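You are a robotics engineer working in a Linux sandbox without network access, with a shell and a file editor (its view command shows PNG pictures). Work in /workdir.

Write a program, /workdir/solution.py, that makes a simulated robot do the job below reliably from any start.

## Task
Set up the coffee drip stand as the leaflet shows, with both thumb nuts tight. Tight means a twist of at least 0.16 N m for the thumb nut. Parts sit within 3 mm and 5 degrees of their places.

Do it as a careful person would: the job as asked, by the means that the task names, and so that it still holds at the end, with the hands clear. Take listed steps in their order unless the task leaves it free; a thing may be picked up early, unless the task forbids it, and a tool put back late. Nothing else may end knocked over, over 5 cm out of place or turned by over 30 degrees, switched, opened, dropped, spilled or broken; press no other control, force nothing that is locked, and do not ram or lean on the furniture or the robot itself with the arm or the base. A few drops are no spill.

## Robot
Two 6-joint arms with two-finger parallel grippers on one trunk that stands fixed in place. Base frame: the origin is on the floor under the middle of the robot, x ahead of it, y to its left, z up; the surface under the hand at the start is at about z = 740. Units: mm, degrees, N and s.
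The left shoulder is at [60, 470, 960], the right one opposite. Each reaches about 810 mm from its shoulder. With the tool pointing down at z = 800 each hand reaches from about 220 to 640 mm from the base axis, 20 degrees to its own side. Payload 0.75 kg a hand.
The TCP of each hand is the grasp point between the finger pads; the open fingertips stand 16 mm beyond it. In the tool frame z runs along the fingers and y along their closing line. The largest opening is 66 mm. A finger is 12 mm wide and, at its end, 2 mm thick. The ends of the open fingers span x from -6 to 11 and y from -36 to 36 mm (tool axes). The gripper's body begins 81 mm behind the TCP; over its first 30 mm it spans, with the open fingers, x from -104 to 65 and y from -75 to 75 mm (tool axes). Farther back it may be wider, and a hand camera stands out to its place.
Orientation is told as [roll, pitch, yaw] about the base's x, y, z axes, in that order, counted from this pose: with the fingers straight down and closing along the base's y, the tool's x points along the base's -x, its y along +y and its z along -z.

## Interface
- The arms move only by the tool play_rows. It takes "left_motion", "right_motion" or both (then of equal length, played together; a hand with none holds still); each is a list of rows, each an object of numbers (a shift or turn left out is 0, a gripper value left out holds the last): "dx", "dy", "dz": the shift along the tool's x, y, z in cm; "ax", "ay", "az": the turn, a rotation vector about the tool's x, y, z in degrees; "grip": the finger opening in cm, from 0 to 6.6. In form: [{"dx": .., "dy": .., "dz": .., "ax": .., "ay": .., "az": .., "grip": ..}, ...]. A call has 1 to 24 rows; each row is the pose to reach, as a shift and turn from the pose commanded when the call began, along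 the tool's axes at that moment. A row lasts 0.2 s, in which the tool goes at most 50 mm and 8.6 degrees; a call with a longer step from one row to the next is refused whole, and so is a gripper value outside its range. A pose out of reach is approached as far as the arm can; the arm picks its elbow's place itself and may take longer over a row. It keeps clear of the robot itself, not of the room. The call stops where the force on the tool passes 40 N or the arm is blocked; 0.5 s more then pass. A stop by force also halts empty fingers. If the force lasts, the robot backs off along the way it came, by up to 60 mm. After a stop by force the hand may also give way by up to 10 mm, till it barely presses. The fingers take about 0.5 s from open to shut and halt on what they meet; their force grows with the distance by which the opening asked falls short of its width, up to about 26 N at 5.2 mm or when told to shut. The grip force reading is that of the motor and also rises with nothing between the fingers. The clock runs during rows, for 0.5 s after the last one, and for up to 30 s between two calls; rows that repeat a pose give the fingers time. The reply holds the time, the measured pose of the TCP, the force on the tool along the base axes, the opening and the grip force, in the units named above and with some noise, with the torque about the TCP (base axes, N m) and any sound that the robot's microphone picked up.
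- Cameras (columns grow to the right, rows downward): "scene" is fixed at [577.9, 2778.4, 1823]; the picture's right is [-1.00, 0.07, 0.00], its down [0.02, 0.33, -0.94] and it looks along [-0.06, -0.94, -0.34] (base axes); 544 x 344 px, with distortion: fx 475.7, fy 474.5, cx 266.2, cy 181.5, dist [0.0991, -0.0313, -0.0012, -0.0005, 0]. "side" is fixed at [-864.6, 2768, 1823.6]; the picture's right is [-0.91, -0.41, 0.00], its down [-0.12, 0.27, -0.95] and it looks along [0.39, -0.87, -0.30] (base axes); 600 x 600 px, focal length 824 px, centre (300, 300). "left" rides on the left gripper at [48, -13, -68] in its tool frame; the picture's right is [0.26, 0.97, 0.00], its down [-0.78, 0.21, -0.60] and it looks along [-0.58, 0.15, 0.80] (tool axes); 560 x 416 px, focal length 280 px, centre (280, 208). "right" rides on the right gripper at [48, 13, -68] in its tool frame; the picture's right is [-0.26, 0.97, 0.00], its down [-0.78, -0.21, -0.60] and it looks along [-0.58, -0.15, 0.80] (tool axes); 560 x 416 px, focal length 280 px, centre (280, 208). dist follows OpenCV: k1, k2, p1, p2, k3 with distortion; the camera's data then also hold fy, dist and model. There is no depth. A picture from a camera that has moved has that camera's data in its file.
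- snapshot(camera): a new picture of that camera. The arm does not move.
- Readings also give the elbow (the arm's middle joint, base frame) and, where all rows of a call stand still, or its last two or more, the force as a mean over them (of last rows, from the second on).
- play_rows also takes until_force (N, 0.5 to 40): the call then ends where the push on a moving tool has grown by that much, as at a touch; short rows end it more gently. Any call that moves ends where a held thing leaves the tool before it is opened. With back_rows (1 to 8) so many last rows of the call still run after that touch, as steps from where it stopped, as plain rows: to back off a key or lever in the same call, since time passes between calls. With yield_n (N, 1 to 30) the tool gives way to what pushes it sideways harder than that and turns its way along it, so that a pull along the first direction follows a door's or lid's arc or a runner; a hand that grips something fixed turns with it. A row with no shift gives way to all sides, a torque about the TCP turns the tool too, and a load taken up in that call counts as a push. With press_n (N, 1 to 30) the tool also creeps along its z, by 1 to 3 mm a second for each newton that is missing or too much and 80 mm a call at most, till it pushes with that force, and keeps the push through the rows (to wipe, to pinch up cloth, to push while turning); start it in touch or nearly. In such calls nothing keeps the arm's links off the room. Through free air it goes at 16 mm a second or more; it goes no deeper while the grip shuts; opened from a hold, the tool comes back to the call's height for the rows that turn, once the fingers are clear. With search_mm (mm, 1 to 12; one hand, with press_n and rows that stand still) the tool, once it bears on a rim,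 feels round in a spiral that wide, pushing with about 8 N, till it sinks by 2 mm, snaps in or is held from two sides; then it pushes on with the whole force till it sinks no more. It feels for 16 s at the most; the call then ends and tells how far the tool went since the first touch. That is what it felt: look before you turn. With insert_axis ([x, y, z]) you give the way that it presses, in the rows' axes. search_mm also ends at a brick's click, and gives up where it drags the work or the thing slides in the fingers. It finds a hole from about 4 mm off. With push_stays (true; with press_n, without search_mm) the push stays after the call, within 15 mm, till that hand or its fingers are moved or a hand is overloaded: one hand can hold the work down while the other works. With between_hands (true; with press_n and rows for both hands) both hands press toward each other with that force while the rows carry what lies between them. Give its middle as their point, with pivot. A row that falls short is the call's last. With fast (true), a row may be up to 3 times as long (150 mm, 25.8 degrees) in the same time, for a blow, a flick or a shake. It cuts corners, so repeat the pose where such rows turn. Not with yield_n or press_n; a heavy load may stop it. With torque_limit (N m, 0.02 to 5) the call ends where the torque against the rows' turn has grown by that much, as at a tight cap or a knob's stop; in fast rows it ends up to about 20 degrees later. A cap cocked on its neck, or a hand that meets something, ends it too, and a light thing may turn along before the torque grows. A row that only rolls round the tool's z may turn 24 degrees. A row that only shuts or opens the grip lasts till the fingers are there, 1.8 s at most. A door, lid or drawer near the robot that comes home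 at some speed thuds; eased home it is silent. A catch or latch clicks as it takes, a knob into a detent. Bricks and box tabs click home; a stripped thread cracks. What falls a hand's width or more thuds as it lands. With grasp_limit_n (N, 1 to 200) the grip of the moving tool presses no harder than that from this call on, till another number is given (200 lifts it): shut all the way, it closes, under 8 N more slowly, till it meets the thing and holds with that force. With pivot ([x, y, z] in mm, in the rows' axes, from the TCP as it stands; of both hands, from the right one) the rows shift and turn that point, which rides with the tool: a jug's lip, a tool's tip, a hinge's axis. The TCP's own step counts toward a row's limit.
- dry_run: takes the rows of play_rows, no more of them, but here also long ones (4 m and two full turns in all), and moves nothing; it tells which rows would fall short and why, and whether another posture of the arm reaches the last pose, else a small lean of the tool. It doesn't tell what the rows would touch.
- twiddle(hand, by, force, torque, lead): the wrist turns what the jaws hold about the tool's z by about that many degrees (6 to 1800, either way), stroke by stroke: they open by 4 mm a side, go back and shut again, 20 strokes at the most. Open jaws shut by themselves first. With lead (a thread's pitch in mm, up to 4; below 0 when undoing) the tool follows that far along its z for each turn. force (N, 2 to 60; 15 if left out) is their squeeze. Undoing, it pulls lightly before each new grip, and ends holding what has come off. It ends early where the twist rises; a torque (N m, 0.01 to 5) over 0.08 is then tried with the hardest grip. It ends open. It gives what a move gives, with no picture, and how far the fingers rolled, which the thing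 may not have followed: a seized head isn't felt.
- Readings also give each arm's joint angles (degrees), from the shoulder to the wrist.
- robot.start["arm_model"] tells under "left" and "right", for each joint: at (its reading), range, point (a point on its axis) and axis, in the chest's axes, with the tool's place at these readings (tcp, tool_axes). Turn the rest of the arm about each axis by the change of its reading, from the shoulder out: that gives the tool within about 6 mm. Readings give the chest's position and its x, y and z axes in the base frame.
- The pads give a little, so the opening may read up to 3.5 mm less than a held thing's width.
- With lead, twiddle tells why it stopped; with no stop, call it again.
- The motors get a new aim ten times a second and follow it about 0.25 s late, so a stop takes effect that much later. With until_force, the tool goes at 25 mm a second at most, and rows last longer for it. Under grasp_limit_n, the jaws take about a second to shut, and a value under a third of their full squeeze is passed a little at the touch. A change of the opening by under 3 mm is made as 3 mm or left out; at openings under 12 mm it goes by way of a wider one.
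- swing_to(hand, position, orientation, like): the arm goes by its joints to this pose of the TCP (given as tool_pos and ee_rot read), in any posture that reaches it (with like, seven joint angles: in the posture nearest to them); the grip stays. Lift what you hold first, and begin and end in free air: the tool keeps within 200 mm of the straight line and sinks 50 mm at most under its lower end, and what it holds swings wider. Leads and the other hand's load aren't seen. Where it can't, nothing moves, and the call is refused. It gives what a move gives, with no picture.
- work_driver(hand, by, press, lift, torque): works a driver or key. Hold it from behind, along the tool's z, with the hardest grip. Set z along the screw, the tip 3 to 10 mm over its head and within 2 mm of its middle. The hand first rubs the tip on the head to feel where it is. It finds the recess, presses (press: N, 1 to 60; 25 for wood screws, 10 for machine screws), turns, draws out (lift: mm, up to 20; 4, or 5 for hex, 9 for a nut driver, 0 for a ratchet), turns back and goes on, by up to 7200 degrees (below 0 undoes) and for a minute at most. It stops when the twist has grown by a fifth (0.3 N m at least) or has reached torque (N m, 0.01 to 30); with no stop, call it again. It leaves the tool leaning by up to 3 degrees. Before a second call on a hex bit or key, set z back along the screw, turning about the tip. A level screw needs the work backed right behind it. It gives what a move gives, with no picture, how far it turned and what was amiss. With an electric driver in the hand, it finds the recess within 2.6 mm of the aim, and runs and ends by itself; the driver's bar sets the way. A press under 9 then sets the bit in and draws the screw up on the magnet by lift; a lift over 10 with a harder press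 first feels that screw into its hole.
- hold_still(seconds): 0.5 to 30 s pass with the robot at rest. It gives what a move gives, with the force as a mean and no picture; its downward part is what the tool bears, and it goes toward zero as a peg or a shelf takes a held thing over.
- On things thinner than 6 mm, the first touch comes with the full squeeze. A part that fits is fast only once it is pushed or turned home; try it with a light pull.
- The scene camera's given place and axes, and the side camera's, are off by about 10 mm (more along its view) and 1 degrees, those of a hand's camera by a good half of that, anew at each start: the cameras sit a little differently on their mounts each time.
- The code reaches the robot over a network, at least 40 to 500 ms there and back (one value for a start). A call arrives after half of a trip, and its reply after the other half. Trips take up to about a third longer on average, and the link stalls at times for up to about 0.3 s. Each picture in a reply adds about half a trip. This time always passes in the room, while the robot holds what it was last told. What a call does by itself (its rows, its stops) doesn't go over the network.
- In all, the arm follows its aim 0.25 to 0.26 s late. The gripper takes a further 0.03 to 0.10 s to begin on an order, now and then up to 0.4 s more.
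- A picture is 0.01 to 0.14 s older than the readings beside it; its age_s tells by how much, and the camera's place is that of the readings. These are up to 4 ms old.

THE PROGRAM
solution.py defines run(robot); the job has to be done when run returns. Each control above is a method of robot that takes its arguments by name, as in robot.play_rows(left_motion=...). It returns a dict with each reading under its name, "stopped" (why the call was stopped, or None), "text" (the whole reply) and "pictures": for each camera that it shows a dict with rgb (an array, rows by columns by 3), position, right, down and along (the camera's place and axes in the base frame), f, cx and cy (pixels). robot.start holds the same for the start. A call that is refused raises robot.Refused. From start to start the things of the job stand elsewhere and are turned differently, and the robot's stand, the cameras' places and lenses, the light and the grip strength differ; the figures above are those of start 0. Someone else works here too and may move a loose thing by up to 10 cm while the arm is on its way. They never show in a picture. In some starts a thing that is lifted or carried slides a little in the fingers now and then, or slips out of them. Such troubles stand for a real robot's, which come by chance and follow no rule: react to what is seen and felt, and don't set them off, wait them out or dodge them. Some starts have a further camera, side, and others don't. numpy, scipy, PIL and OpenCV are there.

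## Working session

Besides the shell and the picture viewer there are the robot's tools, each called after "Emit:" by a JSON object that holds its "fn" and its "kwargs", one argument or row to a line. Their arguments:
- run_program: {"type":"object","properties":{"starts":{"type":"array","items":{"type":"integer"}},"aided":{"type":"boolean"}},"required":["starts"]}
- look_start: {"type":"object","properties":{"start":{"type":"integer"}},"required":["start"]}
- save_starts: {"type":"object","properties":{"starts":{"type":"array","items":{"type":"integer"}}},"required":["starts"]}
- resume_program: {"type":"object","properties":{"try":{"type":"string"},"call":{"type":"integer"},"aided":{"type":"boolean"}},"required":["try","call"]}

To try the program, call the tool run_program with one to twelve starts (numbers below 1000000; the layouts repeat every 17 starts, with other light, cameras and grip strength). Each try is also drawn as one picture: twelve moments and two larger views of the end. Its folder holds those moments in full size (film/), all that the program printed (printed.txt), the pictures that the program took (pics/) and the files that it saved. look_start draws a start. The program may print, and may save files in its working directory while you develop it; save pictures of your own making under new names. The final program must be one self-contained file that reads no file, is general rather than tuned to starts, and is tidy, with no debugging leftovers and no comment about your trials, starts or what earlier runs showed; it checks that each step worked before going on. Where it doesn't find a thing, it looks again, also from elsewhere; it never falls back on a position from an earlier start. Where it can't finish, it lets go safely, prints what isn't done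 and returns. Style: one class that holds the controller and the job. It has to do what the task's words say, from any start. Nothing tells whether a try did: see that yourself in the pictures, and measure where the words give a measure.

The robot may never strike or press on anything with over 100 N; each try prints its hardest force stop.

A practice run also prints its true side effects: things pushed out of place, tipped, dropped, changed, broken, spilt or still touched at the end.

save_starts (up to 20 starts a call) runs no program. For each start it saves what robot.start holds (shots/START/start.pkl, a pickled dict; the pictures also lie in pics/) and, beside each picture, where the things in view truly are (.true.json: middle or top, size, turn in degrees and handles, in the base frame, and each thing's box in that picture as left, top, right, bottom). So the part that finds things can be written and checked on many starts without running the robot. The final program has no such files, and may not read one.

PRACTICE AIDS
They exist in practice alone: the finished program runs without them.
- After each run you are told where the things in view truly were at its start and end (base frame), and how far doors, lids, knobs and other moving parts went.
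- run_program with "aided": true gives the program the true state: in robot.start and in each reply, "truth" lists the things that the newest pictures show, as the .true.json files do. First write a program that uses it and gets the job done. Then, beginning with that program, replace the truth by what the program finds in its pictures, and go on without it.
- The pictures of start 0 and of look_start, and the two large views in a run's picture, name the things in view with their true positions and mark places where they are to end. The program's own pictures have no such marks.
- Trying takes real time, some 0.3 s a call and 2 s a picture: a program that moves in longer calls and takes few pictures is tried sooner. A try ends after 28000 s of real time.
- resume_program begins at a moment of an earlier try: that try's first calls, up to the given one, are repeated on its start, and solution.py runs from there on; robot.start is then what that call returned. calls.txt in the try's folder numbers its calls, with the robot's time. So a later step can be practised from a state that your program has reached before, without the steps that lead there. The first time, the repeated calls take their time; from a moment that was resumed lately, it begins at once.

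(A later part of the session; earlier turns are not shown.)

```bash
cd /workdir && cat src/l_handling.py
```

```text
    # ------------------------------------------------------------ taking and putting

    def reach_for(self, arm, thing, grip, width, room):
        """Brings the open fingers round a part, looking at it on the way."""
        self.park(self.other(arm))
        self.tried = thing.pose @ grip
        self.travel(arm, self.standoff(arm, self.tried, opened(width, room)), opened(width, room))
        for way in (22, 0):
            if not thing.placed:
                self.loosen(thing, spread(.5, 1))
            quality = self.look(arm, thing)
            if quality is not None and quality < GOOD_FIT - .08 * min(self.setbacks, 2) - .1 * (way == 0) and not thing.placed:
                self.forget(thing)
                raise RuntimeError('the %s is not where it was' % thing.kind)
            T = thing.pose @ grip
            if self.blocked(arm, thing, T, width, room):
                raise RuntimeError('the grip on the %s is blocked' % thing.kind)
            self.settle(arm, backed(T, way), 3 if way else 1)

    def holds(self, arm, width):
        return max(width - 6, 1) < arm.width < width + 4

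    def centre(self, thing, grip):
        """Takes in that the closing fingers have centred a part and turned it square to their pads."""
        self.loosen(thing, spread([.7, 2, .7], 3))
        A, information = np.zeros((6, len(self.cov))), np.diag(spread([1e3, .5, 1e3], [2.5, 1e3, 1.5]) ** -2)
        A[:, thing.states] = lever(-thing.pose[:3, 3])
        self.correct(A, information, information @ delta(np.eye(4), thing.pose @ grip))

    def take(self, plan):
        arm, thing = plan.arm, plan.thing
        self.reach_for(arm, thing, plan.grip, plan.width, 7)
        self.set_grip(arm, 0)
        if not self.holds(arm, plan.width):
            self.loosen(thing, spread(3, 4))
            raise RuntimeError('the fingers missed the %s' % thing.kind)
        self.hand_over(thing, arm)
        thing.pose = inv(plan.held) @ plan.grip @ thing.pose
        self.centre(thing, plan.held)
        thing.width = arm.width
        self.move(arm, shifted(self.tool(arm), rise_of(thing.kind) * UP), 8)

    def check_load(self, arm):
        """Makes sure that the load is still in the fingers, and sees how it sits there."""
        if not self.holds(arm, arm.load.width):
            raise RuntimeError('the %s slipped' % arm.load.kind)
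        self.loosen(arm.load, .3 * IN_HAND)
        self.look(arm, arm.load)

    def way_in(self, arm, seat):
        """The cost of seating the load as it is held, the turn of its symmetry for that, and the height for letting go."""
        thing, spins, choices = arm.load, GRIPS[arm.load.kind].spins, []
        for drop, more in self.drops(seat):
            T = shifted(self.seat_pose(seat), drop * UP) @ spins @ inv(thing.pose)
            costs = np.minimum(self.holding_costs(arm, thing, T, arm.width, 3.5), self.holding_costs(arm, thing, T, arm.width, 3.5, chosen=True) + 12)
            choices += [(cost + more, turned_by, drop) for cost, turned_by in zip(costs, spins)]
        return min(choices, key=lambda choice: choice[0])

    def put(self, arm, seat):
        """Seats the load, lets go and checks the result."""
        thing, helper = arm.load, self.other(arm)
        self.check_load(arm)

        def goal(height):
            return shifted(self.seat_pose(seat) @ turned_by, height * UP) @ inv(thing.pose)

        for attempt in range(3):
            cost, turned_by, drop = self.way_in(arm, seat)
            if not np.isfinite(cost):
                raise RuntimeError('the %s cannot be seated as it is held' % thing.kind)
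            self.tried = goal(drop)
            if norm(delta(goal(seat.depth + 15), self.tool(arm)) / spread(40, 15)) > 1:
                self.park(helper)
                self.travel(arm, goal(seat.depth + 28))
            self.settle(arm, goal(seat.depth + 15), 4)
            self.check_load(arm)
            self.watch(helper, thing, seat, goal(drop), .35 if seat.final else 2.5)
            if not self.blocked(arm, thing, goal(drop), arm.width, 3.5):
                self.settle(arm, goal(seat.depth + 5), max(.8, seat.room / 2))
                if self.work_in(arm, seat, goal, drop):
                    break
            self.move(arm, shifted(self.tool(arm), (seat.depth + 15 - self.off_seat(thing, seat)[Z]) * UP), 8, free=False)
            self.loosen(thing, 2 * IN_HAND)
            self.stir(1.5)
        else:
            raise RuntimeError('the %s does not go in' % thing.kind)
        if 1.1 < seat.room < 5:
            self.settle(arm, shifted(goal(drop), self.evening_out(seat)), .9, free=False)
        self.release(arm, seat, drop)
        if seat.final:
            self.confirm(arm, thing, seat)

    def evening_out(self, seat):
        """A shift within a seat that halves how far the seat is off its place over the base."""
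        x, y, _ = carry(inv(self.base.pose), self.seat_pose(seat)[:3, 3])
        return self.base.pose[:3, :2] @ np.clip(np.array([-x, CUP_Y * round(y / CUP_Y) - y]) / 2, -seat.room / 2, seat.room / 2)

    def rub(self, arm, goal, radius):
        """Presses toward a tool pose, going round it in a level circle on the way. A long load is also wagged."""
        if radius:
            angles = np.linspace(0, 4 * np.pi, 25)
            reach = radius * np.minimum(1, np.minimum(angles, angles[::-1]) / 1.5)
            middle = pose(self.where(arm.load)[:3, 3])
            wag = middle @ spin(reach * np.sin(1.5 * angles) * (arm.load.shape.radius > 90) / 140) @ inv(middle)
            self.drive(arm, self.joints_for(arm, np.r_[shifted(wag @ goal, reach[:, None] * turn(Z, angles)[..., X] + UP), [goal]]), free=False)
            self.stir(.15 * radius)
        else:
            self.move(arm, goal, 4, free=False)

    def work_in(self, arm, seat, goal, floor):
        """Lowers the load into its seat. Where it is held up, it is rubbed round in growing circles."""
        radius, aside, height = 0, np.zeros(3), self.off_seat(arm.load, seat)[Z]
        while radius < 5:
            before = min(height, seat.depth)
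            self.rub(arm, shifted(goal(max(before - 8, floor - 2.5)), aside), radius)
            off = self.off_seat(arm.load, seat)
            height = off[Z]
            if height < floor + max(1.3, seat.depth / 12) + 3 * (floor > 0 or not seat.final):
                return True
            if height < seat.depth - 3:
                aside = (off - np.clip(off, -seat.room, seat.room)) * [1, 1, 0]
            radius = 0 if height < before - 2.5 else radius + 1.5
        return False

    def release(self, arm, seat, drop):
        """Lets go of the load and draws back. The load should come to rest upright; if it was let go leaning, it has to be found again."""
        thing, width = arm.load, opened(arm.width, 4)
        self.set_grip(arm, width)
        if seat.tilt:
            self.forget(thing)
        else:
            self.hand_over(thing, None)
            self.loosen(thing, spread([.5 + drop / 10, .5 + drop / 10, 3 + drop], [2, 2, .5]))
            rest = shifted(levelled(thing.pose), -self.off_seat(thing, seat)[Z] * UP)
            self.pin(thing, rest, spread([1e3, 1e3, .6], [.6, .6, 1e3]), seat.supports[0])
        self.move(arm, self.standoff(arm, self.tool(arm), width), 12)

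    def sits(self, thing, seat):
        """Whether the map has a part in its seat. A narrow seat sets the place by itself; in a wide one it has to be met."""
        off, allowed = self.off_seat(thing, seat), (2.2 if seat.room > 2.5 else 3) + .2 * self.setbacks
        return norm(off[:2]) < allowed and abs(off[Z]) < 2.4 + .2 * self.setbacks and tilt_of(thing.pose) < 4 * DEG

    def confirm(self, arm, thing, seat):
        """Checks by sight that a part sits in its seat, from new places while there is doubt."""
        quality = max(self.look(eye, thing) or 0 for eye in (arm, self.other(arm)))
        for eye, enough in ((arm, CLEAR_FIT), (self.other(arm), .5), (arm, GOOD_FIT)):
            if quality > enough and self.sits(thing, seat):
                break
            self.loosen(thing, spread(1, 1))
            self.park(self.other(eye))
            T, _ = self.vantage(eye, thing, seat, self.tool(self.other(eye)))
            if T is not None:
                self.travel(eye, T, OPEN)
                quality = max(quality, self.look(eye, thing) or 0)
        if quality < .25 and not thing.placed:
            self.forget(thing)
            raise RuntimeError('the %s is not in its seat' % thing.kind)
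        if not self.sits(thing, seat):
            raise RuntimeError('the %s sits askew' % thing.kind)
        thing.placed, seat.part = True, thing
        rest = shifted(levelled(thing.pose), -self.off_seat(thing, seat))
        self.pin(thing, rest, spread([seat.room, seat.room, .6], [.6, .6, 1e3]), seat.supports[0])

    # ------------------------------------------------------------ screwing

    def strokes_for(self, nut, seat):
        """The arm that turns a nut best, and its grips on the nut from the start of a stroke to its end."""
        grips, lengths = GRIPS['nut'], np.arange(1, 11)
        costs = self.grip_costs(nut, self.seat_pose(seat), 6, [grips.cost < 4] * 2) + grips.cost[:, None]
        worst = np.maximum.accumulate([np.roll(costs, k, -1) for k in (0, *lengths)])[1:] + (40 / lengths)[:, None, None, None]
        if not np.isfinite(worst.min()):
            raise RuntimeError('no hand can turn the nut')
        k, a, g, s = np.unravel_index(worst.argmin(), worst.shape)
        return self.arms[a], spin((s - np.arange(2 * lengths[k] + 1) / 2) * 2 * np.pi / len(grips.spins)) @ grips.pose[g]

    def stroke(self, arm, seat, grips):
        """Turns the nut once and goes back with open fingers. Gives the angle and whether the twist stopped it."""
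        nut, width = seat.part, GRIPS['nut'].width[0]
        axis = pose(nut.pose[:3, 3], self.seat_pose(seat)[:3, :3])
        self.settle(arm, axis @ grips[0], 1.6)
        self.set_grip(arm, 0)
        if not self.holds(arm, width):
            raise RuntimeError('the fingers missed the nut')
        start = self.tool(arm)
        ran = self.drive(arm, self.joints_for(arm, shifted(axis, -1.5 * UP) @ grips[1:]), free=False, torque_limit=TWIST)
        angle = -delta(self.tool(arm), start)[5]
        self.set_grip(arm, opened(width, 6))
        nut.pose = shifted(nut.pose, -UP * min(PITCH * angle / (2 * np.pi), max(self.off_seat(nut, seat)[Z], 0)))
        self.loosen(nut, spread([.1, .1, .2], 0))
        passed = np.argmin(norm((axis @ grips)[:, :3, Y] - self.tool(arm)[:3, Y]))
        self.drive(arm, self.joints_for(arm, axis @ grips[passed::-1]))
        return angle, not ran

    def tighten(self, seat):
        """Runs a nut down its stud until the twist has stopped several strokes. An early stop counts double."""
        nut, turned = seat.part, 0
        arm, grips = self.strokes_for(nut, seat)
        grip = inv(pose(R=nut.pose[:3, :3])) @ pose(R=self.seat_pose(seat)[:3, :3]) @ grips[0]
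        self.reach_for(arm, nut, grip, GRIPS['nut'].width[0], 6)
        while seat.stops < 2.5:
            angle, stopped = self.stroke(arm, seat, grips[:9] if seat.stops else grips)
            seat.stops = seat.stops + 1 + (angle < 20 * DEG) if stopped else max(seat.stops - .25, 0)
            turned += angle
            if turned > 2 * np.pi * (RUN + 3) / PITCH:
                raise RuntimeError('the nut does not tighten')
        self.move(arm, self.standoff(arm, self.tool(arm), arm.width), 12)
        self.stir(2)
        self.loosen(nut, spread([.2, .2, 2], 0))
        self.confirm(arm, nut, seat)
        seat.tight = True

    # ------------------------------------------------------------ the job

    def recover(self):
        """After a setback: gets the hands clear, and puts down or gives up for lost what they held."""
        self.stir(2.5)
        for arm in self.arms:
            if arm.load and not self.holds(arm, arm.load.width):
                self.forget(arm.load)
            if arm.load:
                self.set_down(arm)
            else:
                self.set_grip(arm, opened(arm.width, 5))
                if self.pose_cost(arm, self.tool(arm)[None], arm.width, self.obstacles(), extra=10)[0] > 1:
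                    self.move(arm, self.standoff(arm, self.tool(arm), arm.width), 12)

    def set_down(self, arm):
        spots = self.free_spots(arm.load, 60)
        self.put(arm, min(spots, key=lambda spot: self.way_in(arm, spot)[0]))

    def persist(self, step, done, tries, needed=True):
        """Repeats a step until its aim is reached, getting clear after each setback."""
        self.setbacks, self.shunned, trouble = 0, [], None
        for _ in range(tries):
            if done():
                return
            try:
                if trouble:
                    self.recover()
                trouble = None
                step()
            except (RuntimeError, self.robot.Refused) as error:
                self.setbacks, trouble = self.setbacks + 1, error
                self.shunned += [] if self.tried is None else [self.tried]
                self.report(error)
            self.tried = None
        if needed and not done():
            raise RuntimeError(trouble or 'too many moves were needed')

    def report(self, trouble):
        print('setback:', trouble)

    def carry_out(self, plan):
        if np.isinf(plan.cost):
            self.forget(plan.thing)
            raise RuntimeError('no grip takes the %s to its place' % plan.thing.kind)
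        self.take(plan)
        self.put(plan.arm, plan.seat)

    def shut_in(self):
        return [thing for thing in self.loose_parts() if thing.shape.radius < 90 and behind_stand(inv(self.board) @ thing.pose)]

    def prepare(self):
        """Completes the map, and brings forward a part that the stand would shut in."""
        self.review()
        for kind in COUNTS:
            self.seek(kind)
        for thing in self.shut_in()[:1]:
            self.carry_out(self.plans_aside(thing)[0])

    def prepared(self):
        return not (self.shut_in() or any(map(self.missing, COUNTS)) or any(thing.misfits > 1 for thing in self.loose_parts()))

    def fit_next(self, kind, seats):
        """Brings a part nearer to a free seat, or only checks it if it seems to sit there already."""
        seats = [seat for seat in seats if not seat.part]
        self.seek(kind, [self.seat_pose(seat) for seat in seats])
        self.review()
        for thing in self.parts(kind):
            for seat in seats:
                if not thing.placed and self.sits(thing, seat):
                    return self.confirm(self.arms[int(thing.pose[Y, 3] < 0)], thing, seat)
        self.carry_out(self.plan(kind, seats))

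    def fit_all(self, kind):
        seats = self.seats_for(kind)
        self.persist(lambda: self.fit_next(kind, seats), lambda: all(seat.part for seat in seats), 7 + 4 * len(seats))
        return seats

    def do_step(self, kind):
        seats = self.fit_all(kind)
        for seat in seats if kind == 'nut' else []:
            seat.place, seat.stops, seat.tight = seat.place - RUN * UP, 0, False
            self.persist(lambda: self.tighten(seat), lambda: seat.tight, 5)

    def let_go(self):
        """Leaves both hands empty and clear of the work, as far as that can be done."""
        for step in (self.recover, self.recover, *(lambda arm=arm: self.park(arm) for arm in self.arms)):
            try:
                step()
            except (RuntimeError, self.robot.Refused) as error:
                self.report(error)

    def assemble(self):
        left = list(STEPS)
        try:
            self.persist(self.survey, lambda: len(self.things) > 1, 3)
            self.persist(self.prepare, self.prepared, 7, needed=False)
            while left:
                self.do_step(left[0])
                left.pop(0)
        except RuntimeError as error:
            print('Not done: %s. The reason: %s.' % (', '.join(left), error))
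        self.let_go()
```

```bash
cd /workdir && cat src/g_filter.py src/i_survey.py
```

```text
    # ------------------------------------------------------------ where things are

    def add_states(self, deviations):
        first = len(self.cov)
        self.cov = np.pad(self.cov, (0, len(deviations)))
        self.cov[first:, first:] = np.diag(deviations ** 2)
        return np.arange(first, len(self.cov))

    def add_thing(self, kind, T, deviations):
        thing = Record(kind=kind, shape=SHAPES[kind], pose=T, holder=None, states=self.add_states(deviations),
                       placed=kind == 'base', misfits=0)
        self.things.append(thing)
        return thing

    def reset(self, thing, T, deviations):
        """Forgets what was known of a thing's pose."""
        thing.pose = inv(self.tool(thing.holder)) @ T if thing.holder else T
        self.cov[thing.states] = self.cov[:, thing.states] = 0
        self.loosen(thing, deviations)

    def loosen(self, thing, deviations):
        """A thing may have moved by so much: about its origin, or if it is held, about the grip and along the tool's axes."""
        A = lever(thing.pose[:3, 3] * bool(thing.holder)) * deviations
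        self.cov[np.ix_(thing.states, thing.states)] += A @ A.T

    def stir(self, shift):
        """The stand may have been pushed a little, with all that sits on it."""
        A = np.zeros((len(self.cov), 6))
        for thing in self.things:
            if thing.placed:
                A[thing.states] = lever(thing.pose[:3, 3] - self.base.pose[:3, 3]) * spread([shift, shift, 0], [0, 0, shift / 3])
        self.cov += A @ A.T

    def forget(self, thing):
        """Takes a thing off the map. It is to be sought again, first where it would have come down."""
        self.hand_over(thing, None)
        self.things = [known for known in self.things if known is not thing]
        sunk = shifted(thing.pose, np.outer(np.arange(0, 400, 2.), -UP))
        self.lost[thing.kind] = sunk[np.argmax(gaps(self.obstacles(), carry(sunk, thing.shape.points[::4]), 2).min(1) < 1)]

    def tool(self, arm, q=None):
        """The true pose of the tool at some joint readings."""
        q = arm.q if q is None else q
        offsets, sag, flange, slack = arm.errors.reshape(4, 6)
        T = forward(arm.side, q + offsets + sag * sagging(arm.side, q)) @ nudge(np.eye(4), flange)
        return pose(T[..., :3, 3] + slack[:3], Rotation.from_rotvec(slack[3:]).as_matrix() @ T[..., :3, :3])

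    def joints_for(self, arm, T):
        """The joint readings at which the tool truly has these poses."""
        offsets, sag, flange, slack = arm.errors.reshape(4, 6)
        T = pose(T[..., :3, 3] - slack[:3], Rotation.from_rotvec(-slack[3:]).as_matrix() @ T[..., :3, :3])
        q = backward(arm.side, T @ inv(nudge(np.eye(4), flange))) - offsets
        return q - sag * sagging(arm.side, q)

    def where(self, thing):
        return self.tool(thing.holder) @ thing.pose if thing.holder else thing.pose

    def bodies(self):
        return [(thing.shape, self.where(thing)) for thing in self.things]

    def tool_sensitivity(self, arm, q, point):
        """How a point that rides on the tool moves with the filter's states."""
        T, J, A = self.tool(arm, q), jacobian(arm.side, q + arm.errors[:6]), np.zeros((6, len(self.cov)))
        A[:, arm.states] = lever(point - T[:3, 3]) @ np.c_[J, J * sagging(arm.side, q), axes_of(T), np.eye(6)]
        return A

    def sensitivity(self, thing):
        """How a thing moves with the filter's states."""
        arm = thing.holder
        A = self.tool_sensitivity(arm, arm.q, self.where(thing)[:3, 3]) if arm else np.zeros((6, len(self.cov)))
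        A[:, thing.states] = axes_of(self.tool(arm)) if arm else np.eye(6)
        return A

    def refresh_slack(self, arm, q):
        """The error that the arm's model leaves out is another one in another posture."""
        kept, states = .98 * np.exp(-norm(q - arm.seen_at) / (25 * DEG)), arm.states[18:]
        arm.errors[18:] *= kept
        arm.seen_at = q
        self.cov[states] *= kept
        self.cov[:, states] *= kept
        self.cov[states, states] += (1 - kept ** 2) * ARM_ERRORS[18:] ** 2

    def hand_over(self, thing, holder):
        """From now on the thing rides on this arm's tool, or with None stands by itself."""
        T, A, change = self.where(thing), self.sensitivity(thing), np.eye(len(self.cov))
        if holder:
            self.refresh_slack(holder, holder.q)
            A = axes_of(self.tool(holder)).T @ (A - self.tool_sensitivity(holder, holder.q, T[:3, 3]))
            T = inv(self.tool(holder)) @ T
            holder.load = thing
        if thing.holder:
            thing.holder.load = None
        change[thing.states] = A
        self.cov = change @ self.cov @ change.T
        thing.pose, thing.holder = T, holder

    def gain(self, cov, A, information):
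        """Kalman gain for a measurement of the twist A @ states, and the covariance after it."""
        gain = cov @ A.T @ np.linalg.inv(np.eye(6) + information @ A @ cov @ A.T)
        cov = cov - gain @ information @ A @ cov
        return gain, (cov + cov.T) / 2

    def correct(self, A, information, evidence):
        gain, self.cov = self.gain(self.cov, A, information)
        step = gain @ evidence
        for arm in self.arms:
            arm.errors += step[arm.states]
        for thing in self.things:
            thing.pose = nudge(thing.pose, step[thing.states])

    def pin(self, thing, T, deviations, support=None):
        """Takes in that a thing has about this pose, on a support or in the room."""
        A, information = self.sensitivity(thing), np.diag(deviations ** -2.)
        if support:
            A = A - lever(T[:3, 3] - support.pose[:3, 3]) @ self.sensitivity(support)
        self.correct(A, information, information @ delta(T, self.where(thing)))

    def snap(self, arm):
        self.note(self.robot.hold_still(seconds=.5))
        view = develop(self.robot.snapshot(camera=arm.name)['pictures'][arm.name]['rgb'])
        view.arm, view.q, view.width, view.lens = arm, arm.q, arm.width, arm.lens
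        other = self.other(arm)
        view.other_arm = arm_balls(other.side, self.tool(other), other.width)
        return view

    def camera(self, view):
        return self.tool(view.arm, view.q) @ view.arm.mount

    def absorb(self, view, only=None, suspect=None):
        """Corrects the map and the arm by a picture. Gives the quality of the fit of each thing that should show in it."""
        arm, fits = view.arm, {}
        view.free = finger_free(view.lens, arm.mount, view.width)
        cover_balls(view, self.camera(view), *view.other_arm[:2])
        self.refresh_slack(arm, view.q)
        view.small = halved(view)
        for thing in sorted(self.things if only is None else only, key=lambda thing: (thing is suspect, -self.prominence(view, thing))):
            fit, A = self.match(view, thing)
            if thing is suspect and not thing.placed and fit.count > 12 and fit.quality < CLEAR_FIT and self.follow(view, thing, fit.quality):
                fit, A = self.match(view, thing)
            if fit.count > 12:
                fits[id(thing)] = fit.quality
                if fit.quality > GOOD_FIT:
                    damping = np.linalg.inv(np.eye(6) + fit.information @ MODEL_ERROR)
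                    self.correct(A, damping @ fit.information, damping @ fit.evidence)
        view.camera = self.camera(view)
        return fits

    def match(self, view, thing, T=None, cov=None):
        """Fits a thing in a view, from the map or from a guess. Gives the fit and how it depends on the filter's states."""
        k, bodies, camera = [known is thing for known in self.things].index(True), self.bodies(), self.camera(view)
        A = self.sensitivity(thing) - self.tool_sensitivity(view.arm, view.q, bodies[k][1][:3, 3])
        near = norm(carry(bodies[k][1], thing.shape.middle) - camera[:3, 3]) < 125
        if T is not None:
            bodies[k] = thing.shape, T
        return align([(view.small if near else view, camera)], bodies, k, A @ self.cov @ A.T + MODEL_ERROR if cov is None else cov), A

    def follow(self, view, thing, quality):
        """Tries whether a thing has slid or tipped, and if the view says so, takes it there."""
        T, fits, size = self.where(thing), [], min(1, 60 / thing.shape.radius)
        frame = self.tool(thing.holder) if thing.holder else pose(carry(T, thing.shape.middle))
        freedom = IN_HAND if thing.holder else spread(1, 1.5)
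        swings = (-50, -25, 25, 50) if thing.holder and thing.shape.radius < 35 else ()
        for scale, swing in [(2, 0), (6, 0)] + [(4, swing) for swing in swings]:
            start = frame @ pose(R=turn(Y, swing * DEG)) @ inv(frame) @ T
            grown = np.where(PINCHED & bool(thing.holder), 1, scale) * np.repeat([1, size], 3)
            about = lever(start[:3, 3] - frame[:3, 3]) @ axes_of(frame) * grown * freedom
            rough = self.match(view, thing, start, about @ about.T)[0]
            fits.append(self.match(view, thing, rough.pose, about @ about.T / 9)[0])
        best = max(fits, key=lambda fit: fit.quality * (fit.count > 12))
        if best.quality < max(quality + .2, .55):
            return False
        self.reset(thing, best.pose, 2 * freedom)
        return True

    def prominence(self, view, thing):
        """How much of a thing should show in a view."""
        pixels, depth = project(view.lens, self.camera(view), carry(self.where(thing), thing.shape.points[::8]))
        return ((depth > 15) & uncovered(view, pixels)).mean() * thing.shape.radius / max(depth.mean(), 60)

    # ------------------------------------------------------------ finding things

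    def best_views(self, views, shape, T):
        """The three views that show a pose best, and how much of it they show together."""
        spots = carry(T, shape.points[::8])
        seen = [project(view.lens, view.camera, spots) for view in views]
        shares = np.array([((depth > 15) & uncovered(view, pixels)).mean() for view, (pixels, depth) in zip(views, seen)])
        best = np.argsort(shares ** 3 / [norm(spots[0] - view.camera[:3, 3]) ** 2 for view in views])[:-4:-1]
        return [views[k] for k in best], shares[best].sum()

    def fit_guess(self, shape, T, views, others, patches):
        """Fits a part from a rough guess of its pose. The quality is marked down for wrong colours, scant sight and lack of a footing."""
        for size in (4, 1.5):
            about = swaying(shape, T, size)
            fit = align([(view, view.camera) for view in views[:1 if shape.radius > 90 else 3]], others + [(shape, T)], len(others), about @ about.T)
            T = fit.pose
            if fit.quality < .15:
                break
        fit.quality = (fit.quality - .3 * ramp(backing(patches, shape, T)[1], .25, .05)) * (fit.count > 15)
        if self.base:
            gap = abs(gaps([(FIXTURES, self.board), *others], carry(T, shape.points), 40).min()) - shape.radius / 20
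            on_counter = carry(inv(self.board) @ T, shape.middle)[X] > COUNTER_EDGE
            fit.quality *= ramp(self.best_views(views, shape, T)[1], .4, .8) * ramp(gap, 14, 5) * on_counter
        fit.shape, fit.merit = shape, (fit.quality - .3) * np.sqrt(fit.count)
        return fit

    def fit_best(self, groups, views, others):
        """The best fit from groups of guesses about one part, each a shape and its poses."""
        shape, T = groups[0][0], groups[0][1][0]
        views = self.best_views(views, shape, T)[0]
        patches = [colour_patch(view, others, carry(T, shape.middle), 1.25 * shape.radius + 20) for view in views]
        starts = [sorted(((*backing(patches, shape, T), shape, T) for T in poses), key=lambda start: -start[0]) for shape, poses in groups]
        starts.sort(key=lambda group: -group[0][0])
        fits = [self.fit_guess(shape, T, views, others, patches) for group in starts for total, mean, shape, T in group[:2]
                if total > .55 * starts[0][0][0] and mean > .05]
        if starts[0][0][1] > 0 and all(fit.quality < CLEAR_FIT for fit in fits):
            fits += [self.fit_guess(shape, climb(patches, shape, T), views, others, patches) for (*_, shape, T), *_ in starts[:3]]
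        return max(fits, key=lambda fit: fit.merit, default=Record(quality=0))

    def guesses_at(self, kind, key, point, yaw):
        """All the ways in which a part may rest on what lies under a point."""
        eye = point + 50 * UP
        floor = eye[Z] - min(trace(self.obstacles(), eye, -UP[None])[0][0], 150)
        tilts = (0, 18, *RESTS[kind]) if kind in RESTS else (0, 10, 25) if self.base else (0,)
        return ([(SHAPES[kind], guesses(SHAPES[kind], key, tilt, point, yaw, floor)) for tilt in tilts]
                + [(IN_HOLDER[kind], guesses(IN_HOLDER[kind], key, 0, point, yaw, floor)) for name in IN_HOLDER if name == kind])

    def find(self, kind, views, count=1, hints=(), least=GOOD_FIT):
        """Fits of parts of a kind that the views show and the map lacks, best first. Hints are poses to try as well."""
        shape, known, fits, found = SHAPES[kind], self.bodies(), [], []
        weights = [unexplained(view, known, GUISES[kind][0].colour) for view in views]
        levels = [(WORKTOP, BOARD_Z)] + [(ON_BRIDGE, bridge.pose[Z, 3] + 12) for bridge in self.parts('bridge') if bridge.placed]
        for region, level in levels:
            for guise in GUISES[kind]:
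                for score, point, yaw in colour_seeds(guise, views, weights, self.board[:2, 3], region, level, count + 3):
                    clear = [(fit.shape, fit.pose) for fit in fits if fit.quality > CLEAR_FIT]
                    if score > .1 and len(clear) < count:
                        fits.append(self.fit_best(self.guesses_at(kind, guise.key, point, yaw), views, known + clear))
        fits += [self.fit_best([(shape, [T])], views, known) for T in hints]
        for fit in sorted((fit for fit in fits if fit.quality > least), key=lambda fit: -fit.quality):
            taken = [other.pose for other in found + self.parts(kind)]
            if all(norm((fit.pose - T)[:3] @ [*shape.middle, 1]) > 1.4 * shape.high[X] for T in taken):
                found.append(fit)
        return found[:count]

    def view_of(self, arm, point, heading, distance=340):
        """Takes a picture of a point from above, as nearly along a heading and from a distance as there is room for."""
        lean, aside, farther = np.reshape(np.meshgrid(range(-5, 60, 5), range(-60, 61, 20), (0, 40, 80, 130)), (3, -1))
        T = viewing_pose(arm.mount, np.array(point, float), distance + farther, (heading + aside) * DEG, lean * DEG)
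        cost = strain(self.joints_for(arm, T)) + self.pose_cost(arm, T, OPEN, self.obstacles(), extra=20)
        if np.isfinite(cost.min()):
            self.travel(arm, T[(cost + (lean / 20) ** 2 + (aside / 10) ** 2 + farther / 15).argmin()], OPEN)
        return self.snap(arm)

    def glance(self, place, aside, distance):
        """Takes a picture of a place with the nearer hand, and corrects the map by it."""
        arm = self.arms[int(place[Y] < 0)]
        self.park(self.other(arm))
        x, y, _ = place - shoulder(arm.side)
        view = self.view_of(arm, place, np.arctan2(y, x) / DEG + aside + self.dice.uniform(-20, 20), distance)
        self.absorb(view)
        return view

    def look(self, arm, suspect=None):
        """Takes a picture and corrects the map by it. Gives how well the suspect fits, or None if it is out of view."""
        view = self.snap(arm)
        fits = self.absorb(view, suspect=suspect)
        for thing in self.loose_parts():
            if id(thing) in fits and not thing.holder and self.prominence(view, thing) > .06:
                thing.misfits = (thing.misfits + 1) * (fits[id(thing)] < .25)
        return fits.get(id(suspect))

    def first_views(self, arm):
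        """Looks at the middle of the counter until the camera's place on the hand and the stand's base are known."""
        views = []
        for x, y, heading in ((510, -20, -25), (400, 50, -5), (560, 120, 0), (480, -90, -40), (620, 0, -30)):
            views.append(self.view_of(arm, [x, y * arm.side, BOARD_Z], heading * arm.side))
            if len(views) > 1:
                arm.mount, quality = fit_mount(views, arm.mount)
                for view in views:
                    self.absorb(view, [])
                    for fit in [] if self.things else self.find('base', [view]):
                        if fit.quality > .55:
                            self.base = self.add_thing('base', pose([*fit.pose[:2, 3], BOARD_Z]), spread([12, 12, .3], [.02, .02, 1.5]))
                if self.things and quality > .65:
                    break
        if not self.things:
            raise RuntimeError("the stand's base is not in sight")
        for view in views:
            self.absorb(view)
        self.board = self.base.pose
        return views

    def survey(self):
        """Maps the base and all loose parts. Those that lean are marked for a closer look."""
        views = []
        for arm in self.arms:
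            self.park(arm)
        for arm in self.arms:
            views += self.first_views(arm)
            for x, y, heading in SIGHTS:
                views.append(self.view_of(arm, carry(self.base.pose, np.array([x, y * arm.side, 0])), heading * arm.side))
                self.absorb(views[-1])
            self.park(arm)
        self.board = self.base.pose
        for kind in COUNTS:
            self.adopt(kind, self.find(kind, views, self.missing(kind)), views)
        for thing in self.loose_parts():
            thing.misfits = 2 * (tilt_of(thing.pose) > 8 * DEG)

    def parts(self, kind):
        return [thing for thing in self.things if thing.kind == kind]

    def examine(self, kind, T):
        """Looks at a likely part closely from several sides, and adds it to the map if it is there."""
        shape = SHAPES[kind]
        views = [self.glance(carry(T, shape.middle), aside, 160 + 1.5 * shape.radius) for aside in (-40, 0, 40)]
        self.adopt(kind, self.find(kind, views, 1, [T]), views)

    def seek(self, kind, hints=()):
        """Looks for the parts of a kind that the map lacks: where one was last, then all over the counter."""
        places, views = [carry(self.board, np.array([x, y * side, 0])) for side in (1, -1) for x, y, _ in [*SIGHTS, (-120, 40, 0)]], []
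        if kind in self.lost:
            near, hints = carry(self.lost[kind], SHAPES[kind].middle), [self.lost[kind], *hints]
            places = [near, near, *sorted(places, key=lambda place: norm(place - near))]
        for place in places:
            if self.missing(kind):
                views.append(self.glance(place, 0, 300))
                for fit in self.find(kind, views[-3:], self.missing(kind), hints, .3):
                    self.examine(kind, fit.pose)
        self.lost.pop(kind, None)

    def missing(self, kind):
        return COUNTS[kind] - len(self.parts(kind))

    def review(self):
        """Finds again what has been lost, and what the pictures no longer show where the map has it."""
        for kind in list(self.lost):
            self.seek(kind)
        for thing in self.loose_parts():
            if thing.misfits > 1:
                self.forget(thing)
                self.seek(thing.kind)

    def adopt(self, kind, fits, views):
        """Adds parts to the map, with what they stand in."""
        things = [self.add_thing(kind, fit.pose, spread(4, 4)) for fit in fits]
        for thing, fit in zip(things, fits):
            if fit.shape is not thing.shape and len(self.parts(HOLDERS[kind])) < COUNTS[kind]:
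                holder = self.add_thing(HOLDERS[kind], fit.pose, spread(20, 20))
                self.pin(holder, fit.pose, spread(.6, [.6, .6, 2]), thing)
        for view in views:
            self.absorb(view, things)
        for thing in things:
            self.bed(thing)
        return things

    def bed(self, thing):
        """Takes in that a part on the board, away from its edges, lies in one of its ways of resting."""
        tilt, hinge = tilt_of(thing.pose), unit(np.cross(UP, thing.pose[:3, Z]))
        miss = min((rest * DEG - tilt for rest in (0, *RESTS.get(thing.kind, ()))), key=abs)
        middle = pose(carry(thing.pose, thing.shape.middle))
        T = nudge(middle, np.r_[0, 0, 0, miss * hinge]) @ inv(middle) @ thing.pose
        height = carry(T, thing.shape.points)[:, Z].min() - BOARD_Z - RAILS[Z] * (thing.kind == 'bridge')
        inside = beyond_board(carry(inv(self.board), middle[:3, 3])) < -6
        if inside and abs(height) < 10 and abs(miss) < np.clip(320 / thing.shape.radius, 5, 20) * DEG:
            self.pin(thing, shifted(T, -height * UP), spread([1e3, 1e3, .3], [.4, .4, 1e3]), self.base)
```

```bash
cd /workdir && cat dev/trace.py dev/drops.py dev/ev.py dev/lib.py && python3 dev/ev.py 021 'setback|Not done' | cut -c1-200 | head -120
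```

```text
import pickle, time, traceback
np.set_printoptions(precision=1,suppress=True,linewidth=200)
class Traced(DripStand):
    """dev only: logs what the program does"""
    def __init__(s,robot):
        class R:
            start=robot.start; Refused=robot.Refused
            def __getattr__(r,n):
                def f(**kw):
                    s.calls+=1
                    try: rep=getattr(robot,n)(**kw)
                    except robot.Refused as e:
                        s.say('  REFUSED',n,e); raise
                    s.last=(n,kw); s.t=rep.get('t',s.t)
                    if 'truth' in rep and n=='snapshot': s.truth=rep['truth']
                    s.raw.append((n,kw,{k:v for k,v in rep.items() if k!='pictures'}))
                    if rep.get('stopped') or 'out of reach' in rep['text']: s.say('  STOP',rep.get('stopped'),'|',rep['text'][:120].replace('\n',' '))
                    snd=[l for l in rep['text'].split('\n') if 'sound' in l.lower() or 'thud' in l or 'heard' in l]
                    if snd: s.say('  SOUND',snd)
                    return rep
                return f
        if len(robot.start.get('pictures',{}))<2:
            R.start=dict(robot.hold_still(seconds=.5),pictures={n:robot.snapshot(camera=n)['pictures'][n] for n in('left','right')})
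        s.calls=0; s.t=0; s.raw=[]; s.shots=[]; s.out=open('log.txt','w'); s.truth=None; s.t0=time.process_time(); s.troubles=[]; s.w0=time.time()
        super().__init__(R())
    def say(s,*a): print(f'{s.calls:4d} {s.t:5.0f}',*a,file=s.out,flush=True)
    def snap(s,arm):
        v=super().snap(arm); v.call=s.calls; return v
    def absorb(s,v,only=None,suspect=None):
        F=super().absorb(v,only,suspect)
        if only is None:
            s.shots.append(dict(call=v.call,arm=v.arm.name,camera=v.camera,mount=v.arm.mount,width=v.width,other=v.other_arm,lens=(v.lens.focal,v.lens.centre),things=[(t.kind,s.where(t),F.get(id(t))) for t in s.things],truth=s.truth))
            txt=' '.join(f"{'*' if t.holder else '?' if t is suspect else ''}{t.kind[:4]}:{F[id(t)]:.2f}" for t in s.things if id(t) in F and (t.holder or t is s.base or t is suspect or (s.seat and any(t is u for u in s.seat.supports))))
            s.say('  look',v.arm.name[0],txt, *[f'| hand {a.load.kind} {delta(a.load.pose,s.held0[a.name])/spread(1,1)}' for a in s.arms if a.load], s.miss())
        return F
    seat=None; held0={}
    def follow(s,view,thing,quality):
        T=s.where(thing); r=super().follow(view,thing,quality)
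        if r: s.say('  FOLLOWED',thing.kind,f'{quality:.2f}',delta(s.where(thing),T)/spread(1,1))
        return r
    def miss(s):
        for a in s.arms:
            if a.load and s.seat is not None:
                return f'| off {s.off_seat(a.load,s.seat)} tilt {tilt_of(s.where(a.load))/DEG:.1f} sd {s.doubt(a.load,s.seat,s.cov):.2f}'
        return ''
    def hand_over(s,thing,holder):
        super().hand_over(thing,holder)
        if holder: s.held0[holder.name]=thing.pose
    def settle(s,arm,goal,*a,**k):
        c=s.calls; r=super().settle(arm,goal,*a,**k); s.say('  settle',s.calls-c,(delta(s.tool(arm),goal)/spread(1,1))[:3]); return r
    def set_grip(s,arm,width,**k):
        T=s.tool(arm); r=super().set_grip(arm,width,**k); s.say(f'  grip {width:.0f} -> {arm.width:.1f} f{s.reply[arm.name+"_finger_force"]} moved',delta(s.tool(arm),T)[:3]); return r
    def plan(s,kind,seats):
        t=time.process_time(); r=super().plan(kind,seats); s.say(f'  plan cpu {time.process_time()-t:.1f}'); return r
    def take(s,plan):
        thing=plan.thing; T=s.where(thing)@plan.grip; s.say('TAKE',thing.kind,plan.arm.name,'SKEW' if norm(delta(plan.grip,plan.held))>.01 else '',f'cost {plan.cost:.1f} at',s.where(thing)[:3,3],f'tilt {tilt_of(thing.pose)/DEG:.0f} grip',(plan.grip@[0,0,10,1])[:3],f'rel {(180-tilt_of(plan.grip)/DEG)*np.sign(1e-6-plan.grip[2,0]):.0f} lean {180-tilt_of(T)/DEG:.0f} heading {np.arctan2(-T[0,1],T[1,1])/DEG:.0f}'); return super().take(plan)
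    def put(s,arm,seat,*a,**k):
        s.seat=seat; thing=arm.load; s.say('PUT',thing.kind,arm.name,s.seat_pose(seat)[:3,3],'' if seat.final else f'TIP {seat.tilt/DEG:.0f}' if seat.tilt else 'STAGED')
        try: return super().put(arm,seat,*a,**k)
        finally:
            s.seat=None; s.say('  end off',s.off_seat(thing,seat),f'tilt {tilt_of(s.where(thing))/DEG:.1f}')
    def vantage(s,arm,thing,seat,seated):
        t=time.process_time(); T,d=super().vantage(arm,thing,seat,seated); s.say(f'  vantage {s.doubt(thing,seat,s.cov):.2f}->{d:.2f} cpu {time.process_time()-t:.1f}',None if T is None else T[:3,3]); return T,d
    def rub(s,arm,goal,radius,*a,**k):
        r=super().rub(arm,goal,radius,*a,**k); s.say(f'  rub {radius}',(delta(s.tool(arm),goal)/spread(1,1)),'F',s.reply[arm.name+'_ft_force'],s.miss()); return r
    def stroke(s,arm,seat,*a,**k):
        r=super().stroke(arm,seat,*a,**k); s.say('  STROKE',np.round(r[0]/DEG),r[1:],s.off_seat(seat.part,seat)); return r
    def report(s,trouble):
        s.say('SETBACK',repr(trouble)); s.troubles.append(f'{s.calls}:{trouble}')
    def forget(s,thing):
        s.say('  FORGET',thing.kind,s.where(thing)[:3,3],f'misfits {thing.misfits}'); return super().forget(thing)
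    def adopt(s,kind,fits,views):
        r=super().adopt(kind,fits,views)
        for t,f in zip(r,fits): s.say('  adopt',kind,f'{f.quality:.2f}',t.pose[:3,3],f'tilt {tilt_of(t.pose)/DEG:.0f}')
        return r
    def examine(s,kind,T):
        s.say('  EXAMINE',kind,carry(T,SHAPES[kind].middle),f'tilt {tilt_of(T)/DEG:.0f}'); return super().examine(kind,T)
    def seek(s,kind,hints=()):
        t=time.process_time(); m=s.missing(kind); r=super().seek(kind,hints)
        if m: s.say(f'  SOUGHT {kind} missing {m}->{s.missing(kind)} cpu {time.process_time()-t:.0f}')
        return r
    def do_step(s,kind):
        s.state(kind); s.dump()
        try: return super().do_step(kind)
        except RuntimeError as e:
            s.say('FAILED',kind,e); s.troubles.insert(0,'FAILED '+kind)
            if kind not in('pan','grid','beaker','nut','disc','lid','cup'): raise
            s.let_go()
    def dump(s):
        s.say(f'cpu {time.process_time()-s.t0:.0f} wall {time.time()-s.w0:.0f}')
        pickle.dump(dict(shots=s.shots,raw=s.raw),open('trace.pkl','wb'))
    def state(s,name):
        d=dict(things=[{k:(v.name if k=='holder' and v else v) for k,v in vars(t).items() if k!='shape'} for t in s.things],cov=s.cov,board=s.board,arms=[{k:v for k,v in vars(a).items() if k not in('load','lens')} for a in s.arms],calls=s.calls)
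        pickle.dump(d,open('before_'+name+'.pkl','wb')); s.say('STATE',name)
    def restore(s,d):
        s.things=[Record(**t,shape=SHAPES[t['kind']]) for t in d['things']]; s.cov=d['cov']; s.base=s.things[0]; s.board=d['board']
        for a,b in zip(s.arms,d['arms']): vars(a).update(b)
        for t in s.things:
            if t.holder: t.holder=s.arms[t.holder=='right']; t.holder.load=t; s.held0[t.holder.name]=t.pose
class Clumsy(Traced):
    """dev only: practises recovery by letting go of some parts on the way"""
    rate=.22
    def __init__(s,robot):
        super().__init__(robot); key=int(abs(robot.start['left_tool_pos'][0]*10+robot.start['right_tool_pos'][1]*70+robot.start['left_tool_pos'][2]*130))
        s.luck=np.random.default_rng(key); s.clumsy=s.luck.random()<SHARE; s.dropped=[]; s.say('CLUMSY',s.clumsy)
    def travel(s,arm,goal,grip=None):
        if s.clumsy and arm.load and s.seat is not None and not s.seat.tilt and s.dropped.count(arm.load.kind)<1 and s.luck.random()<s.rate:
            path=joint_path(arm.side,[arm.q,*s.find_way(arm,goal,arm.width)]); k=int(s.luck.integers(1,len(path)+1)); s.dropped.append(arm.load.kind)
            s.drive(arm,path[:k]); s.say('DROP',arm.load.kind,f'{k}/{len(path)}',s.where(arm.load)[:3,3],f'tilt {tilt_of(s.where(arm.load))/DEG:.0f}')
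            s.set_grip(arm,min(arm.width+12,66)); s.robot.hold_still(seconds=.5); s.set_grip(arm,0)
            raise RuntimeError('practice drop of the '+arm.load.kind)
        return super().travel(arm,goal,grip)
def run(robot):
    j=Clumsy(robot)
    try: j.assemble()
    except Exception: j.say(traceback.format_exc()); print('CRASH',traceback.format_exc()[-300:])
    j.state('end'); j.dump(); print(f'{j.calls} calls {j.t:.0f}s drops {j.dropped}', *[t[:40] for t in j.troubles if 'FAIL' in t],len(j.troubles),sep='; ')
SHARE=.6
"""ev.py run [pattern] : setbacks with context"""
import sys,glob,re
for d in sorted(glob.glob(f'/workdir/runs/{sys.argv[1]}*')):
    L=open(d+'/log.txt').read().split('\n'); last=None; n=0; print('==',d.split('/')[-1], [l for l in L if 'cpu' in l and 'wall' in l][-1])
    for l in L:
        if re.search(sys.argv[2] if len(sys.argv)>2 else 'SETBACK|SOUND|FAILED|REFUSED|Error',l):
            key=l[11:70]
            if key!=last: print(l.replace('RuntimeError','')[:210])
            last=key
import pickle,time,glob,sys,json,os
for f in sorted(glob.glob('/workdir/src/[a-y]_*.py')): SRC=globals().get('SRC','')+open(f).read()
open('/tmp/main_.py','w').write(SRC); exec(compile(SRC,'/tmp/main_.py','exec'))
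from PIL import Image
np.set_printoptions(precision=2,suppress=True,linewidth=200)
def sheet(ims,cols,name='a',scale=1):
    H,W=ims[0].shape[:2]; rows=(len(ims)+cols-1)//cols; S=np.zeros((H*rows,W*cols,3),np.uint8)
    for k,im in enumerate(ims): S[k//cols*H:k//cols*H+H,k%cols*W:k%cols*W+W]=im
    Image.fromarray(cv2.resize(S,None,fx=scale,fy=scale,interpolation=cv2.INTER_AREA) if scale!=1 else S).save(f'/workdir/v/{name}.png')
def shown(image): return np.uint8(255*np.clip(image/1.1,0,1)**.7)
KIND={'drip pan':'pan','drip grid':'grid','stand bridge':'bridge','coffee brush':'brush','coffee beaker':'beaker','filter cup':'cup','press disc':'disc','filter lid':'lid','stand post':'post','thumb nut':'nut'}
BASES={**{s:(510,-35) for s in range(17)},0:(460,15),3:(460,15),1:(560,15),12:(560,15),16:(560,15),2:(560,-35),4:(510,-85),6:(610,-35),11:(510,-135)}
def layout(s):
    T={}
    for f in glob.glob(f'/workdir/shots/{s%17}/pics/000_*.true.json'):
        L=json.load(open(f)); L=L.get('things',L) if isinstance(L,dict) else L
        for t in L:
            if t['name'] in KIND: T[(KIND[t['name']],tuple(t['centre']))]=t
    return [dict(t,kind=k) for (k,c),t in sorted(T.items())]
def nominal(side): return pose([47.4,-12.3*side,-67.8],Rotation.from_euler('ZXZ',[-90-14.83*side,36.64,180],True).as_matrix())
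LENS=Record(focal=279.8,centre=np.array([279.5,207.5]))
def load(run,NV=2):
    L=pickle.load(open(f'/workdir/runs/{run}/log.pkl','rb'))
    class R: start=L[0][2]
    j=DripStand(R); views=[]
    for n,kw,rep in L[1:]:
        if n=='snapshot':
            R.snapshot=lambda camera:rep; R.hold_still=lambda seconds:j.reply; v=j.snap(j.arms[kw['camera']=='right']); v.truth=rep.get('truth'); views.append(v)
        elif 'left_tool_pos' in rep: j.note(rep)
    for a in j.arms:
        V=[v for v in views if v.arm is a][:NV]
        a.mount,q=fit_mount(V,a.mount); a.mq=q
    return j,views
def overlay(j,v,fits=None,k=1,camera=None):
    im=cv2.resize(shown(v.image),None,fx=k,fy=k,interpolation=cv2.INTER_CUBIC); B=j.bodies(); C=v.camera if camera is None else camera
    for i,t in enumerate(j.things):
        e=visible_edges(v,C,B,i)
        if len(e.points)<6: continue
        u=project(v.lens,C,carry(B[i][1],e.points))[0]; off,w,_=measure_edges(v,C,B[i][1],e,1.5)
        for a,o,ww in zip(u,off,w): cv2.circle(im,tuple(int(x) for x in((a+.5)*k-.5)*8),4*k//2+2,(0,255,0) if ww>0 and abs(o)<1 else (255,0,255),-1,cv2.LINE_AA,3)
    return im
def true_pose(t):
    h=SHAPES[t['kind']].high[2]/2; return pose([*t['centre'][:2],t['centre'][2]-h],turn(Z,(t['yaw']+90)*DEG))
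def crop(j,v,point,half=45,k=4,raw=False):
    u=project(v.lens,v.camera,np.array([point],float))[0][0].round().astype(int)
    im=cv2.resize(shown(v.image),None,fx=k,fy=k,interpolation=cv2.INTER_CUBIC) if raw else overlay(j,v,k=k)
    im=np.pad(im,((half*k,)*2,(half*k,)*2,(0,0))); u=np.clip(u,0,[559,415])*k
    return im[u[1]:u[1]+2*half*k,u[0]:u[0]+2*half*k]
def truth_map(s,run=None):
    j,V=load(run or f'008_start{s}')
    j.add_thing('base',pose([*BASES[s%17],748]),spread([1,1,.1],[.02,.02,.1]))
    for t in layout(s):
        if not t['tilt']:
            T=true_pose(t); T[2,3]=756 if t['kind']=='bridge' else 748
            j.add_thing(t['kind'],T,spread([.3,.3,.05],[.05,.05,.3]))
            if t['kind'] in('post','brush'): j.add_thing(dict(post='holder',brush='stand')[t['kind']],T,spread([.3,.3,.05],[.05,.05,.3]))
    for v in V+V: j.absorb(v)
    return j,V
def restored(run,name):
    run=glob.glob(f'/workdir/runs/{run}*')[0]; d=pickle.load(open(f'{run}/before_{name}.pkl','rb'))
    L=pickle.load(open(f'/workdir/runs/008_start17/log.pkl','rb'))
    class R: start=L[0][2]
    s=DripStand(R); s.things=[Record(**t,shape=SHAPES[t['kind']]) for t in d['things']]; s.cov=d['cov']; s.base=s.things[0]; s.board=d['board']
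    for a,b in zip(s.arms,d['arms']): vars(a).update(b)
    return s
def why(j,arm,t,T,w,room,own=None):
    """what limits a tool pose"""
    qs=[j.joints_for(arm,at) for at in (T,shifted(T,rise_of(t.kind)*UP),backed(T,50))]
    bad=[f'q{k}={q[k]/DEG:.0f}@{n}' for n,q in enumerate(qs) for k in range(6) if not JOINT_LOW[k]<q[k]<JOINT_HIGH[k]]
    hit=(9,)
    for way in(0,12,25,50):
        c,r,wa=arm_balls(arm.side,backed(T,way)[None],opened(np.array(w),room)[None])
        for nm,b in [('fix',(FIXTURES,j.board))]+[(x.kind,(x.shape,x.pose)) for x in j.things if x is not t]+([('own',(t.shape,own))] if own is not None else []):
            g=(gaps([b],c,r+wa+5)-r)[0]; k=(g/wa).argmin(); hit=min(hit,((g/wa)[k],nm,k,g[k]))
    return f'{hit[1]}#{hit[2]}:{hit[3]:.1f} q={np.int32(qs[0]/DEG)} '+' '.join(bad)
def recorded(run):
    """raw calls of a traced run, with the pictures' files"""
    run=glob.glob(f'/workdir/runs/{run}*')[0]; D=pickle.load(open(run+'/trace.pkl','rb')); RAW=D['raw']; C=[k+1 for k,r in enumerate(RAW) if r[0]=='snapshot']
    return RAW,dict(zip(C[::-1],sorted(glob.glob(run+'/pics/*.png'),key=lambda f:-int(os.path.basename(f).split('_')[0])))),{s['call']:s for s in D['shots']}
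def shot_view(f,s):
    v=develop(np.array(Image.open(f).convert('RGB'))); v.lens=Record(focal=s['lens'][0],centre=s['lens'][1],size=(416,560)); v.camera=s['camera']; v.free=finger_free(v.lens,s['mount'],s['width'])
    if s.get('other') is not None: cover_balls(v,v.camera,*s['other'][:2])
    v.call=s['call']; return v
def survey_of(run):
    """replays the survey of a traced run up to the finding"""
    RAW,PIC,S=recorded(run); d=pickle.load(open(glob.glob(f'/workdir/runs/{run}*')[0]+'/before_pan.pkl','rb'))
    L=pickle.load(open(f'/workdir/runs/008_start17/log.pkl','rb'))
    class R: start=L[0][2]
    j=DripStand(R); views=[]; truth={}
    for a,b in zip(j.arms,d['arms']): a.mount=b['mount']
    j.base=j.add_thing('base',pose([*d['board'][:2,3],BOARD_Z]),spread([12,12,.3],[.02,.02,1.5]))
    for c,(n,kw,rep) in enumerate(RAW[:48],1):
        if n=='snapshot' and c in S and len(S[c]['things'])==1:
            arm=j.arms[kw['camera']=='right']; arm.lens=Record(focal=S[c]['lens'][0],centre=S[c]['lens'][1],size=(416,560))
            R.snapshot=lambda camera:dict(pictures={camera:dict(rgb=np.array(Image.open(PIC[c]).convert('RGB')))}); R.hold_still=lambda seconds:j.reply
            v=j.snap(arm); v.call=c; views.append(v); j.absorb(v)
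            for t in rep.get('truth') or []: truth[t['name'],tuple(t['centre'])]=dict(t,kind=KIND.get(t['name']))
        elif 'left_tool_pos' in rep: j.note(rep)
    j.board=j.base.pose
    return j,views,[t for t in truth.values() if t['kind']]
== 021_start100  748  1286 cpu 162 wall 2165
== 021_start101  934  1852 cpu 122 wall 3205
== 021_start85 1048  2128 cpu 151 wall 3358
== 021_start86 1162  2096 cpu 139 wall 3547
== 021_start87  549  1130 cpu 110 wall 1721
== 021_start89 1091  1978 cpu 155 wall 3365
== 021_start91 1465  2670 cpu 213 wall 4996
== 021_start93  908  1809 cpu 122 wall 2993
== 021_start95  954  2019 cpu 135 wall 3324
== 021_start96  914  1763 cpu 102 wall 3246
== 021_start97 1121  2569 cpu 185 wall 4312
== 021_start99  912  2120 cpu 127 wall 3373
```

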